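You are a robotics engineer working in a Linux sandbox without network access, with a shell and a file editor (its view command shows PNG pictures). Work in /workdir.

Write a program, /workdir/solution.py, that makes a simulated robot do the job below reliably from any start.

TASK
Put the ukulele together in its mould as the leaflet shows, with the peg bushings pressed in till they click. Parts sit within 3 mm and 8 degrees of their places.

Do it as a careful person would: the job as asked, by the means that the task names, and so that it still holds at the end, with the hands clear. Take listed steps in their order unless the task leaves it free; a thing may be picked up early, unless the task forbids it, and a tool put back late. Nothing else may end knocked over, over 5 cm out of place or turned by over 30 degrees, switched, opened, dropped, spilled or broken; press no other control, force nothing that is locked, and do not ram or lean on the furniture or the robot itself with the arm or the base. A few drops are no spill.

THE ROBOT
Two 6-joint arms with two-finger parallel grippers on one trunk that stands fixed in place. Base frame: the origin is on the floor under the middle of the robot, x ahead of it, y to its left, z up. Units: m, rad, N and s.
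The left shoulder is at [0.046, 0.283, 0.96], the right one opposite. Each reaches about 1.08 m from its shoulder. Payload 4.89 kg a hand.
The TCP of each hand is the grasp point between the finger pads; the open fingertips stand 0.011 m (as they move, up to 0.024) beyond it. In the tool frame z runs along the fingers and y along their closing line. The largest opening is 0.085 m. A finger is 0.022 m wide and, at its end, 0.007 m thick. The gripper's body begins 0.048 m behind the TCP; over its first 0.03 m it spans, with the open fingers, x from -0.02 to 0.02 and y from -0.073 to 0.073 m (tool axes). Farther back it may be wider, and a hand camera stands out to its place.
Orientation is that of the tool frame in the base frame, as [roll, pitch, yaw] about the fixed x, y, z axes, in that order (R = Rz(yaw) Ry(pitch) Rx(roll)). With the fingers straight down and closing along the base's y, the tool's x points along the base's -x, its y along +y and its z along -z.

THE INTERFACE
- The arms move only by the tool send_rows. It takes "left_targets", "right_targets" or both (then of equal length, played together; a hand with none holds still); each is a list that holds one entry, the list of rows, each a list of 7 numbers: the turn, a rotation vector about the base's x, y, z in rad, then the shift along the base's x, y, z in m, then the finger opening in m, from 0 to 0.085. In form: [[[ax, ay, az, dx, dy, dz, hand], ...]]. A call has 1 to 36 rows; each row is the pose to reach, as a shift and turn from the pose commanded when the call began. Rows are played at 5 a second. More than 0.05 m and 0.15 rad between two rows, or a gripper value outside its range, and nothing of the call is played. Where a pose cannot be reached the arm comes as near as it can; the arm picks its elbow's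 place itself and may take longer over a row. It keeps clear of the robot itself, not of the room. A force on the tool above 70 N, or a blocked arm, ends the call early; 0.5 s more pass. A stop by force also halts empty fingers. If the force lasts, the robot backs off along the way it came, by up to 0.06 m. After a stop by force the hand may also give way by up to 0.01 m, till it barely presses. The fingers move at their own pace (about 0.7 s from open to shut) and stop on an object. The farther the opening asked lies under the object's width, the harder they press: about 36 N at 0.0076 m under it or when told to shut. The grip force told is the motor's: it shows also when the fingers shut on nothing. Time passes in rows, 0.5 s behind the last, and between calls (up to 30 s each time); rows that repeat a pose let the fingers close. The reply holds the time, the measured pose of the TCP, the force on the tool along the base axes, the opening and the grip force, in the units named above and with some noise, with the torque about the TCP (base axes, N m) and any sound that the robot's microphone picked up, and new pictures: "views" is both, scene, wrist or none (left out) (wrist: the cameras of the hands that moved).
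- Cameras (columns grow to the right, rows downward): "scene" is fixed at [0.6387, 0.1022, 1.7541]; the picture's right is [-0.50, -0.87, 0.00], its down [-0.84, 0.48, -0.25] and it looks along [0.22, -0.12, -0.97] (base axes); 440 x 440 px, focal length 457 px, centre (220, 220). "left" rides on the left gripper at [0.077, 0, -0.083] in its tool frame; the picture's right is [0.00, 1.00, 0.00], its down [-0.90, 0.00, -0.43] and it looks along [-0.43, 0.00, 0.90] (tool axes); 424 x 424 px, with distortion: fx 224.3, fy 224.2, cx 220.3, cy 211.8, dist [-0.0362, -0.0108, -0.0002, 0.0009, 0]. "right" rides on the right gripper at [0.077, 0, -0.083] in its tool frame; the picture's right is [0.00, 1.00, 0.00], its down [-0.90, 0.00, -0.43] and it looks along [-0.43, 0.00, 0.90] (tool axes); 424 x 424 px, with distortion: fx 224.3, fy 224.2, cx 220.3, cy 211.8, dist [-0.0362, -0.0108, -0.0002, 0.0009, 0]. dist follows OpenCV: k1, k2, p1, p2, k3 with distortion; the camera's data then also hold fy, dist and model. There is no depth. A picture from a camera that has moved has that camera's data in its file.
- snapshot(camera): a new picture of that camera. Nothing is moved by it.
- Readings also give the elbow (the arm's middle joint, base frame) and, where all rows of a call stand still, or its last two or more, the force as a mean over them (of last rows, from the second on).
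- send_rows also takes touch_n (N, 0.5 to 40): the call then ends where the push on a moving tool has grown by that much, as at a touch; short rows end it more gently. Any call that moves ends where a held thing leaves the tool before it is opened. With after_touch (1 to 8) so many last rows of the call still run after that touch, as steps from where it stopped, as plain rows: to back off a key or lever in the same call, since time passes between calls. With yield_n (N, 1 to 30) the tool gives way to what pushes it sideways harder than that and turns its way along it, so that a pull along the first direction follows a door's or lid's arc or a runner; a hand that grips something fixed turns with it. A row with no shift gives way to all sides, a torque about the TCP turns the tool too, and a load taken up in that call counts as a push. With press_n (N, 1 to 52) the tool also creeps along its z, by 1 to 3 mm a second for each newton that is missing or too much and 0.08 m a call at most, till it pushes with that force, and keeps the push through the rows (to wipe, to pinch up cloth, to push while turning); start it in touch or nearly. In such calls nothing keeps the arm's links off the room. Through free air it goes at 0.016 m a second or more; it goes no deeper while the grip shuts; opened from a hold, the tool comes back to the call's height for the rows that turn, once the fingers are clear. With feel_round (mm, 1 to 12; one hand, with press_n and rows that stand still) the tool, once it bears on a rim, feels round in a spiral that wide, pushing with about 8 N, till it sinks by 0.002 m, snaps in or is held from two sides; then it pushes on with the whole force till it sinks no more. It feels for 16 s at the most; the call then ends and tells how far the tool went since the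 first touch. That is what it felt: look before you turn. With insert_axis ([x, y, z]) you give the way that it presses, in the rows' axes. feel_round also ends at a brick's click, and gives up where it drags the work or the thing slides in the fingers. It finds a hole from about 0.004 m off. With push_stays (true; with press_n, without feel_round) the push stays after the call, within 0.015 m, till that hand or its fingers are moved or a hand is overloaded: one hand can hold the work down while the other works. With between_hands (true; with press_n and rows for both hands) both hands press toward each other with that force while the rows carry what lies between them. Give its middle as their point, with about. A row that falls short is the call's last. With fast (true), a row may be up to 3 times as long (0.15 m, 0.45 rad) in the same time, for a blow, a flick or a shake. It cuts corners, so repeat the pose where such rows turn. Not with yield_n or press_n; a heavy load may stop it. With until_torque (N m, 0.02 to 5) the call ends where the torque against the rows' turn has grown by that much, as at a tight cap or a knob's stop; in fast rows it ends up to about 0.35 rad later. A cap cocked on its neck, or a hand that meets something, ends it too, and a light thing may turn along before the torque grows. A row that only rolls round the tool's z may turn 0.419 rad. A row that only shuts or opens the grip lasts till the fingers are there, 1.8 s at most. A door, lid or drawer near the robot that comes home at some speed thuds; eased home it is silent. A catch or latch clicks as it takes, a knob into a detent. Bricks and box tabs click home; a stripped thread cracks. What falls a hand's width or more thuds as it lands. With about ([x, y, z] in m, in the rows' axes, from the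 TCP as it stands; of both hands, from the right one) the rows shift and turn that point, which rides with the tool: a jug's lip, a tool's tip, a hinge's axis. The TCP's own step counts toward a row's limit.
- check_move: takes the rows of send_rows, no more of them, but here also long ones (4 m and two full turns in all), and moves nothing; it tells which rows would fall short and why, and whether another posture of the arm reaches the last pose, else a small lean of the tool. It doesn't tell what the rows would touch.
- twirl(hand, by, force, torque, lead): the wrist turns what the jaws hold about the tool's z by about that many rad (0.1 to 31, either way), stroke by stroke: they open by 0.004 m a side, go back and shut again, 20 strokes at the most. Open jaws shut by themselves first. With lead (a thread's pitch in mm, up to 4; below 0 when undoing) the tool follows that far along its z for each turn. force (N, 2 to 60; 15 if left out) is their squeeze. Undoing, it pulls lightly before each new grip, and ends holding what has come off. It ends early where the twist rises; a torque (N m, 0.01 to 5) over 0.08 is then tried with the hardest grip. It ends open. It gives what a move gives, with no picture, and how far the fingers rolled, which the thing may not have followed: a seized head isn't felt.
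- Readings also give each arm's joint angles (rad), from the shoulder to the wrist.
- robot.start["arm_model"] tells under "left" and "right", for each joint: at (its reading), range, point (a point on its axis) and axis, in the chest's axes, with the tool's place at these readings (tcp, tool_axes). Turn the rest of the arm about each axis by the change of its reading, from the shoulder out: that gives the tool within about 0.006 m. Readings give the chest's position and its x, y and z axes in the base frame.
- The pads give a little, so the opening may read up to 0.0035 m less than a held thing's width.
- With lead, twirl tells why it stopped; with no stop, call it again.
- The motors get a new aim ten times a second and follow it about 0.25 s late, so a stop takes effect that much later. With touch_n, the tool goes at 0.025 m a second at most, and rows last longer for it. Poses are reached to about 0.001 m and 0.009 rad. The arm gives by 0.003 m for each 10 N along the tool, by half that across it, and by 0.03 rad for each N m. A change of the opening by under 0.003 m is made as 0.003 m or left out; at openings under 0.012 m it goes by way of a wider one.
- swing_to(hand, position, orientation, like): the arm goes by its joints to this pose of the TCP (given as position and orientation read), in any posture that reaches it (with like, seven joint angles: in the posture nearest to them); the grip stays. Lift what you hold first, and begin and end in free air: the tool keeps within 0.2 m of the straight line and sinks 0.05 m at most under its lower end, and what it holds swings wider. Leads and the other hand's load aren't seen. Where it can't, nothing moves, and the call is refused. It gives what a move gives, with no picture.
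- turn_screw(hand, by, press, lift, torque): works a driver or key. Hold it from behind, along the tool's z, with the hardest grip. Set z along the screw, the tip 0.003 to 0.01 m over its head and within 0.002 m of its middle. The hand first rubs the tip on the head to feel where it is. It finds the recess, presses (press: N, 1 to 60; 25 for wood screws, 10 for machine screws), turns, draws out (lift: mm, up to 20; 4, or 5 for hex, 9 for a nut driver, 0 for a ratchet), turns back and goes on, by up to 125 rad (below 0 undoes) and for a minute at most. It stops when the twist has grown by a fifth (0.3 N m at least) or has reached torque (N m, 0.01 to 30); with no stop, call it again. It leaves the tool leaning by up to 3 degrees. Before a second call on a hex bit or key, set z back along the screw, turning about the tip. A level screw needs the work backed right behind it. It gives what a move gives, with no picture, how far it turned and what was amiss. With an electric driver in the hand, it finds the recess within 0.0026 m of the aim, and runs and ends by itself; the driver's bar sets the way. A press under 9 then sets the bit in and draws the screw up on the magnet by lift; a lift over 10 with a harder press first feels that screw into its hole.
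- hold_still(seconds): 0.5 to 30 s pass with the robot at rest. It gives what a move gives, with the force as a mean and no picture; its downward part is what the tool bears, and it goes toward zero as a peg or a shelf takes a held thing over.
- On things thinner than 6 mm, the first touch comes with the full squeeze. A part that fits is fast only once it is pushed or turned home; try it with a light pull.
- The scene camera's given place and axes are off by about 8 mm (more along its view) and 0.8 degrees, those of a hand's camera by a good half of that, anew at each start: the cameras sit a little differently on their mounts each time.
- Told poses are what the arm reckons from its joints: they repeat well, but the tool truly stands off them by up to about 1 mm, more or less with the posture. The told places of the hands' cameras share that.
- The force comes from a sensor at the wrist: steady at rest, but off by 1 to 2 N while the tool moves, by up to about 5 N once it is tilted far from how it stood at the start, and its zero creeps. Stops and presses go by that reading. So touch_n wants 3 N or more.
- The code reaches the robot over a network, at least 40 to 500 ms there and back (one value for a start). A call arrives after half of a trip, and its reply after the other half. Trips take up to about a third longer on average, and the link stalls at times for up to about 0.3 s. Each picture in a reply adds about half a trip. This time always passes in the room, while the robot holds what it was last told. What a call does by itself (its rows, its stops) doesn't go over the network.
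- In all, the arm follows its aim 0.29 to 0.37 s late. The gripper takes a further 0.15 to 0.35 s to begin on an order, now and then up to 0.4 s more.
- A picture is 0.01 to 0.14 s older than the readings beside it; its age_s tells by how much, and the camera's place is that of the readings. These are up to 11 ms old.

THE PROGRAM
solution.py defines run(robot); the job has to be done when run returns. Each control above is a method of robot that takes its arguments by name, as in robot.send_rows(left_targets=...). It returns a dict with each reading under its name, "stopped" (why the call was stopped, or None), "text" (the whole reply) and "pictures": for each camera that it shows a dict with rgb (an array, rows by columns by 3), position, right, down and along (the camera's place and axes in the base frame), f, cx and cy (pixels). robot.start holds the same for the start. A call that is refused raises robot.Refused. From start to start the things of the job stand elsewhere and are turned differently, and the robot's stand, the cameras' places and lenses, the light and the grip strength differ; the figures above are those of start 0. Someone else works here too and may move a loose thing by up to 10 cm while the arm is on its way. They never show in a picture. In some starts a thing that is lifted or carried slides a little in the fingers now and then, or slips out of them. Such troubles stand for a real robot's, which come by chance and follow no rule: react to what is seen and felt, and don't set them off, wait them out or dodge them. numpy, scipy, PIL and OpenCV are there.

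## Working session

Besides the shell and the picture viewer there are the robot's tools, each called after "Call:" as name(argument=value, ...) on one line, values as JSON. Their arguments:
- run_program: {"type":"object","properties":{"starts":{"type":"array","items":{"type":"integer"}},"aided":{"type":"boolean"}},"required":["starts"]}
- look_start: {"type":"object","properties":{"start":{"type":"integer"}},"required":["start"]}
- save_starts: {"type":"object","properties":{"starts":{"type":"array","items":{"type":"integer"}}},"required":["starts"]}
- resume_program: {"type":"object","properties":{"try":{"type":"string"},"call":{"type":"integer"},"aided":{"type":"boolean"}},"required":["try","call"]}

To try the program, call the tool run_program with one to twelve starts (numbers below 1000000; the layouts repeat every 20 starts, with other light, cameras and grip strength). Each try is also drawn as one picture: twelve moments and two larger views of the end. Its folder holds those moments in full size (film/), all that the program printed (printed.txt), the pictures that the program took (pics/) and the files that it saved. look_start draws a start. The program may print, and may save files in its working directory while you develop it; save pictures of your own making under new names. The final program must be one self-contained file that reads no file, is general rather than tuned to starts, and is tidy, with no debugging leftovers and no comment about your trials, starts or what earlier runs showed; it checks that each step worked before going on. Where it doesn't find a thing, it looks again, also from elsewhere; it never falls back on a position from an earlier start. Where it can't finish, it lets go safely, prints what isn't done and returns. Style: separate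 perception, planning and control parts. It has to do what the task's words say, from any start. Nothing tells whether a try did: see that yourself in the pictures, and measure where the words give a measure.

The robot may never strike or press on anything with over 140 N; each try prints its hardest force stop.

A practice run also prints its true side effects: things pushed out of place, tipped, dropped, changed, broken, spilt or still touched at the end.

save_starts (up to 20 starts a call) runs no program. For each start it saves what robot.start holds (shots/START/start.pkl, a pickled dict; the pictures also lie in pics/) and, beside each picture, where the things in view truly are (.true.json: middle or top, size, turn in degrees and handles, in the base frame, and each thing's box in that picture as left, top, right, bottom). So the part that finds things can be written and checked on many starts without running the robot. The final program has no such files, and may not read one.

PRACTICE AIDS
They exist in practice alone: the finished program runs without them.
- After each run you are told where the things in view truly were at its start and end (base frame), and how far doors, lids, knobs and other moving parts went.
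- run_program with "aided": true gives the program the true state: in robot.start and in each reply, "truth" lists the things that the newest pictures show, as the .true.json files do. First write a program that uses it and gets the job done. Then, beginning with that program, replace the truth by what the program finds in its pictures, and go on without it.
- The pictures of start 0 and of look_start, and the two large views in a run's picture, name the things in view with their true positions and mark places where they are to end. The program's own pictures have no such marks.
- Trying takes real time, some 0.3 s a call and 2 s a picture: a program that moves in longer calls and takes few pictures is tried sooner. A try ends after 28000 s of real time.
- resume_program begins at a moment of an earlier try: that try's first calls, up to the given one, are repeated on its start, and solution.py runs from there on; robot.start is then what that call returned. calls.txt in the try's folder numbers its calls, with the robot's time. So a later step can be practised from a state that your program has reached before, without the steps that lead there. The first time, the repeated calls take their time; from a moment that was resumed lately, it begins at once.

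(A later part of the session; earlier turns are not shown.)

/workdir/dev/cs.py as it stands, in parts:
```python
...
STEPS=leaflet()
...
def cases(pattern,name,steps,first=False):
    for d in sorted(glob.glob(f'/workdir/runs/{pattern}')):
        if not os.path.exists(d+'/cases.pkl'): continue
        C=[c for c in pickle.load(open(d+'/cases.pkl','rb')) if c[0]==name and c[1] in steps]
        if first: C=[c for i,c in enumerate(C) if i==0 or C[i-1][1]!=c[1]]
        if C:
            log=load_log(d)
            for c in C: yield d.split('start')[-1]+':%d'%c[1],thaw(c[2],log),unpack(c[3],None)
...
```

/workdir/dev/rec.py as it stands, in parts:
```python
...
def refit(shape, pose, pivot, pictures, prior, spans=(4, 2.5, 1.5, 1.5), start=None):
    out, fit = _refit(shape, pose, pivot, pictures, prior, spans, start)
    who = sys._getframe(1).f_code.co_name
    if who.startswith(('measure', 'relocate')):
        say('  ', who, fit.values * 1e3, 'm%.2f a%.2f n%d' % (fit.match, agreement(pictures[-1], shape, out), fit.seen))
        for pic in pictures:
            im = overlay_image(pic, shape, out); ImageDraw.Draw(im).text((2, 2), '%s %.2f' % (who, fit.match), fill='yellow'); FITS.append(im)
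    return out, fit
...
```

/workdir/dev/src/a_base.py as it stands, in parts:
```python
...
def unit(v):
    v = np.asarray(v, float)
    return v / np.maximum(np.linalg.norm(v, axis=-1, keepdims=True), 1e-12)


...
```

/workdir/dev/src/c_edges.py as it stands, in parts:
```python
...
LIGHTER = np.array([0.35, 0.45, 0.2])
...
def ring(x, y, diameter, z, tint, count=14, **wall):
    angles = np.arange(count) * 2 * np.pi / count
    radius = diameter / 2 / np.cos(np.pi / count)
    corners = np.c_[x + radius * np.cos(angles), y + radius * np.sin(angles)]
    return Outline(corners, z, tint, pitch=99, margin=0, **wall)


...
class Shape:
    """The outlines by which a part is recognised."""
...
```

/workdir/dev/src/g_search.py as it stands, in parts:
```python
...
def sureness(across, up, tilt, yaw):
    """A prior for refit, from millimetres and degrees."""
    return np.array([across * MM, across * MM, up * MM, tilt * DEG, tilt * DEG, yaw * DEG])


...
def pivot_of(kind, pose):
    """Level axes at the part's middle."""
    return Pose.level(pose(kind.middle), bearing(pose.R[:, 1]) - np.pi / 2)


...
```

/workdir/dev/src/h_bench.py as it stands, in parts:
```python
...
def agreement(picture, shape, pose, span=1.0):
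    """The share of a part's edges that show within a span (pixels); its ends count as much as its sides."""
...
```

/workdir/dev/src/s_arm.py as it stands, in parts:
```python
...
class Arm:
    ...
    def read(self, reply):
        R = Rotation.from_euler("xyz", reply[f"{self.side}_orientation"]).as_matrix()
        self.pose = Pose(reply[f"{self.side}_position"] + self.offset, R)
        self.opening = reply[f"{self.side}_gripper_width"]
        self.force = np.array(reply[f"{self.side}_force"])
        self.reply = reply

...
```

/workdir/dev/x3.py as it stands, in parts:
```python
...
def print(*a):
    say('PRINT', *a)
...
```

View /workdir/v/a.png

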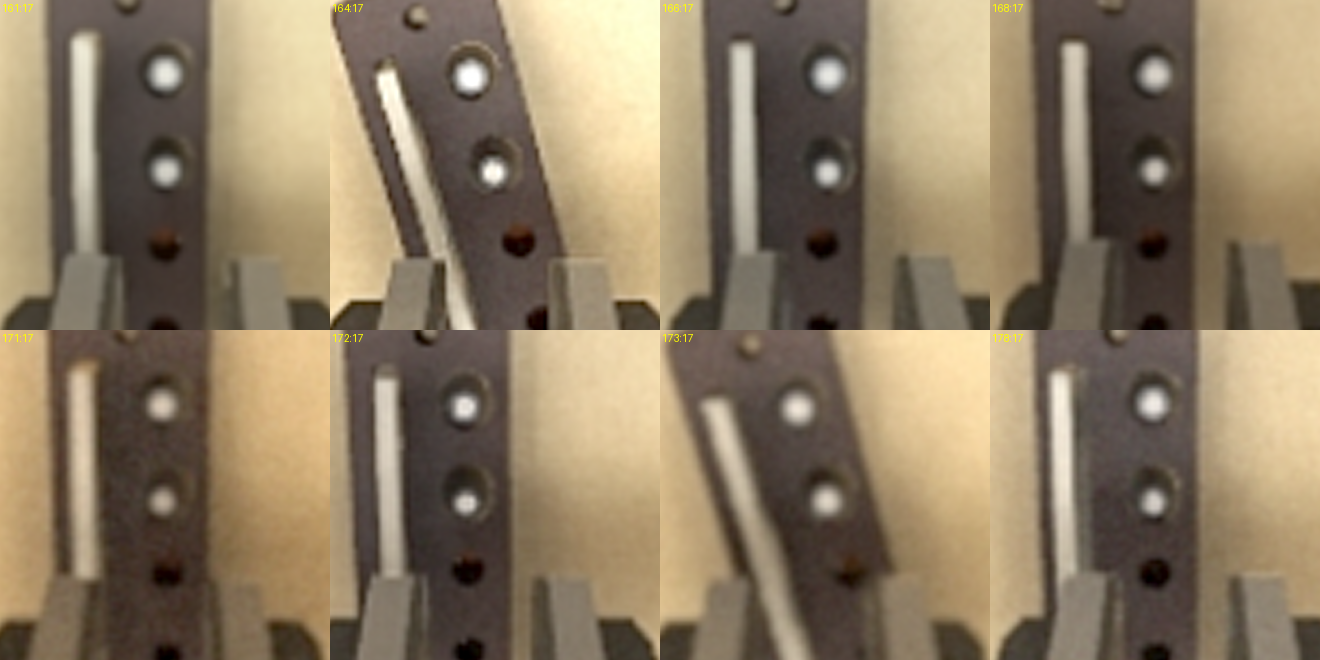

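```bash
cd /workdir/dev; cat > e3.py <<'E'
exec(open('/workdir/dev/cs.py').read())
def sc(p,step,seat,d):
    kind=step.kind; shape=Shape(ring(0,0,d,30.3,LIGHTER,count=12))
    pose=refit(shape,seat,pivot_of(kind,seat),[p],sureness(1.5,.5,0,0),(4,3,2,1.5,1.5))[0]
    return '%.2f/%.1f'%(agreement(p,shape,pose),1e3*np.linalg.norm(pose.p-seat.p))
for k in (16,19):
  for name,(p,step,seat),r in cases('042*','measure_seated',[k],first=True):
    host=seat@step.seat.inv; s=p.camera.p-seat((0,0,.03))
    print(name,'view %.0f'%np.degrees(np.arccos(unit(s)[2])),'pos',[sc(p,step,seat,d) for d in (2.8,3.2,3.6,4)],'other',[sc(p,STEPS[j],host@STEPS[j].seat,3.4) for j in range(16,20) if j!=k],[t['centre'][2] for t in p.truth if 'pin' in t['name'] and t['centre'][0]>.9])
E
python e3.py
```

```text
161:16 view 11 pos ['0.56/0.3', '1.00/0.2', '1.00/0.3', '1.00/0.3'] other ['0.31/2.0', '0.00/0.0', '0.00/0.0'] [0.808]
164:16 view 12 pos ['0.81/0.1', '1.00/0.2', '1.00/0.2', '1.00/0.1'] other ['0.25/1.8', '0.31/0.8', '0.58/0.5'] [0.808]
166:16 view 14 pos ['1.00/0.3', '1.00/0.3', '1.00/0.2', '0.75/0.1'] other ['0.50/1.2', '0.42/0.6', '0.00/0.0'] [0.808]
168:16 view 13 pos ['0.69/0.3', '1.00/0.1', '1.00/0.2', '1.00/0.2'] other ['0.25/1.4', '0.42/0.6', '0.00/0.0'] [0.808]
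171:16 view 13 pos ['0.69/0.5', '1.00/0.4', '1.00/0.4', '0.94/0.2'] other ['1.00/1.4', '0.00/0.0', '0.00/0.0'] [0.808]
172:16 view 17 pos ['1.00/0.2', '1.00/0.1', '0.75/0.3', '0.50/0.5'] other ['0.62/1.3', '0.25/1.0', '0.00/0.0'] [0.808]
173:16 view 12 pos ['0.75/0.4', '1.00/0.2', '1.00/0.3', '1.00/0.1'] other ['0.38/1.2', '0.00/0.0', '0.00/0.0'] [0.808]
178:16 view 13 pos ['1.00/0.2', '1.00/0.2', '1.00/0.1', '0.62/0.3'] other ['0.50/1.6', '0.00/0.9', '0.00/0.0'] [0.808]
179:16 view 16 pos ['1.00/0.2', '1.00/0.2', '0.75/0.4', '0.50/0.5'] other ['0.25/0.3', '0.00/0.0', '0.00/0.0'] [0.808]
161:19 view 18 pos ['1.00/0.2', '1.00/0.1', '0.56/0.4', '0.44/0.5'] other ['1.00/0.2', '1.00/0.1', '1.00/0.1'] [0.808, 0.808, 0.808, 0.808]
164:19 view 19 pos ['1.00/0.1', '0.88/0.2', '0.56/0.5', '0.50/0.7'] other ['1.00/0.2', '1.00/0.5', '1.00/0.3'] [0.808, 0.808, 0.808, 0.808]
166:19 view 22 pos ['1.00/0.4', '1.00/0.3', '0.62/0.2', '0.50/0.4'] other ['1.00/0.2', '1.00/0.2', '1.00/0.2'] [0.808, 0.808, 0.808, 0.808]
168:19 view 22 pos ['1.00/0.3', '1.00/0.4', '0.69/0.4', '0.50/0.6'] other ['1.00/0.4', '1.00/0.3', '1.00/0.3'] [0.808, 0.808, 0.808, 0.808]
171:19 view 21 pos ['1.00/0.3', '1.00/0.1', '0.50/0.3', '0.50/0.6'] other ['1.00/0.6', '1.00/0.3', '1.00/0.3'] [0.808, 0.808, 0.808, 0.808]
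172:19 view 24 pos ['1.00/0.2', '1.00/0.1', '0.56/0.4', '0.75/1.1'] other ['1.00/0.7', '1.00/0.5', '0.81/0.3'] [0.808, 0.808, 0.808, 0.808]
173:19 view 19 pos ['1.00/0.1', '1.00/0.1', '0.69/0.6', '0.56/0.6'] other ['1.00/0.3', '1.00/0.2', '1.00/0.2'] [0.808, 0.808, 0.808, 0.808]
178:19 view 21 pos ['1.00/0.1', '1.00/0.1', '0.69/0.4', '0.38/0.6'] other ['1.00/0.3', '1.00/0.3', '1.00/0.1'] [0.808, 0.808, 0.808, 0.808]
179:19 view 25 pos ['0.56/1.4', '0.56/1.5', '0.56/1.6', '0.62/1.8'] other ['0.81/3.1', '0.50/1.8', '0.69/2.3'] [0.808, 0.808, 0.808, 0.808]
```

```bash
cd /workdir; wc dev/src/*.py; cat dev/build.sh; cat dev/x3.py
```

```text
   111    379   3244 dev/src/a_base.py
   178    915   7330 dev/src/c_edges.py
    56    412   2402 dev/src/d_hand.py
   332   2339  17386 dev/src/e_kit.py
   158    928   7588 dev/src/f_picture.py
   138    896   7324 dev/src/g_search.py
   287   1809  14333 dev/src/h_bench.py
   127    910   6680 dev/src/i_astray.py
   103    639   4911 dev/src/m_kinematics.py
   100    677   5271 dev/src/n_relief.py
   336   2380  17841 dev/src/o_grips.py
   163   1238   8124 dev/src/p_braces.py
   154    835   7814 dev/src/s_arm.py
   545   2655  25049 dev/src/t_job.py
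  2788  17012 135297 total
#!/bin/bash
# build.sh [experiment.py] : concatenates src into solution.py; an experiment file replaces run()
cd /workdir/dev; if [ -n "$1" ]; then cat src/*.py rec.py "$@"; else cat src/*.py; fi > ../solution.py; python -m py_compile ../solution.py && rm -rf ../__pycache__; wc -l ../solution.py
STATE = None; FIRST = 0; LAST = 20; DROPS = 0.0; LIMIT = 2400
PATIENCE = 4
import resource
_carry = Job.carry; DROPPED = set(); DICE = []
def carry(self, target):
    if not DICE: DICE.append(np.random.default_rng(int(self.bench.mould.p[0] * 1e8) % 100000))
    k = STEP[0]
    if k in DROPPED: return _carry(self, target)
    DROPPED.add(k)
    if DICE[0].uniform() >= DROPS * {0: .7, 1: .7, 2: 1.5, 7: 1.5, 12: 1.5, 13: 1.5, 14: 1.5, 15: 1.5}.get(k, .6): return _carry(self, target)
    arm = self.hold.arm; share = DICE[0].choice([0.1, 0.2, DICE[0].uniform(.2, .9), 0.95, 1.0]); move = arm.move
    def cut(poses, rest=1):
        del arm.move
        arm.move(poses[:max(3, int(len(poses) * share))]); at = arm.pose
        arm.holds = False; arm.fingers(arm.opening + 0.008); arm.go(arm.model.in_reach(arm.aim.shifted(Z * 0.03))); arm.fingers(0); arm.held_at = at
        say('  FORCED', share); raise Trouble('the part slipped out of the fingers')
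    arm.move = cut
    _carry(self, target)
Job.carry = carry
_print = print
def print(*a):
    say('PRINT', *a)
def run(robot):
    failed = []
    try:
        robot, job = begin(robot, STATE)
        for k, step in list(enumerate(leaflet()))[FIRST:LAST]:
            checkpoint(robot, job, k); say('STEP', k, step.kind.name, 'call', robot.n, 't', robot.t, 'cpu %.0f MB %d' % (time.process_time(), resource.getrusage(0).ru_maxrss // 1024)); STEP[0] = k
            try:
                job.do(step)
            except Exception as e:
                print('TROUBLE', k, e); failed.append(k)
                if not isinstance(e, Trouble): say('CRASH', traceback.format_exc())
                if job.hold or k in (2, 7, 13) or len(failed) > 2: break
            finally:
                flush('fit%02d' % k)
            if robot.t > LIMIT: break
        job.park(job.arms[job.working])
    except Exception:
        say('CRASH', traceback.format_exc()); _print(traceback.format_exc()[-500:])
    _print('failed', failed)
    robot.save()
```

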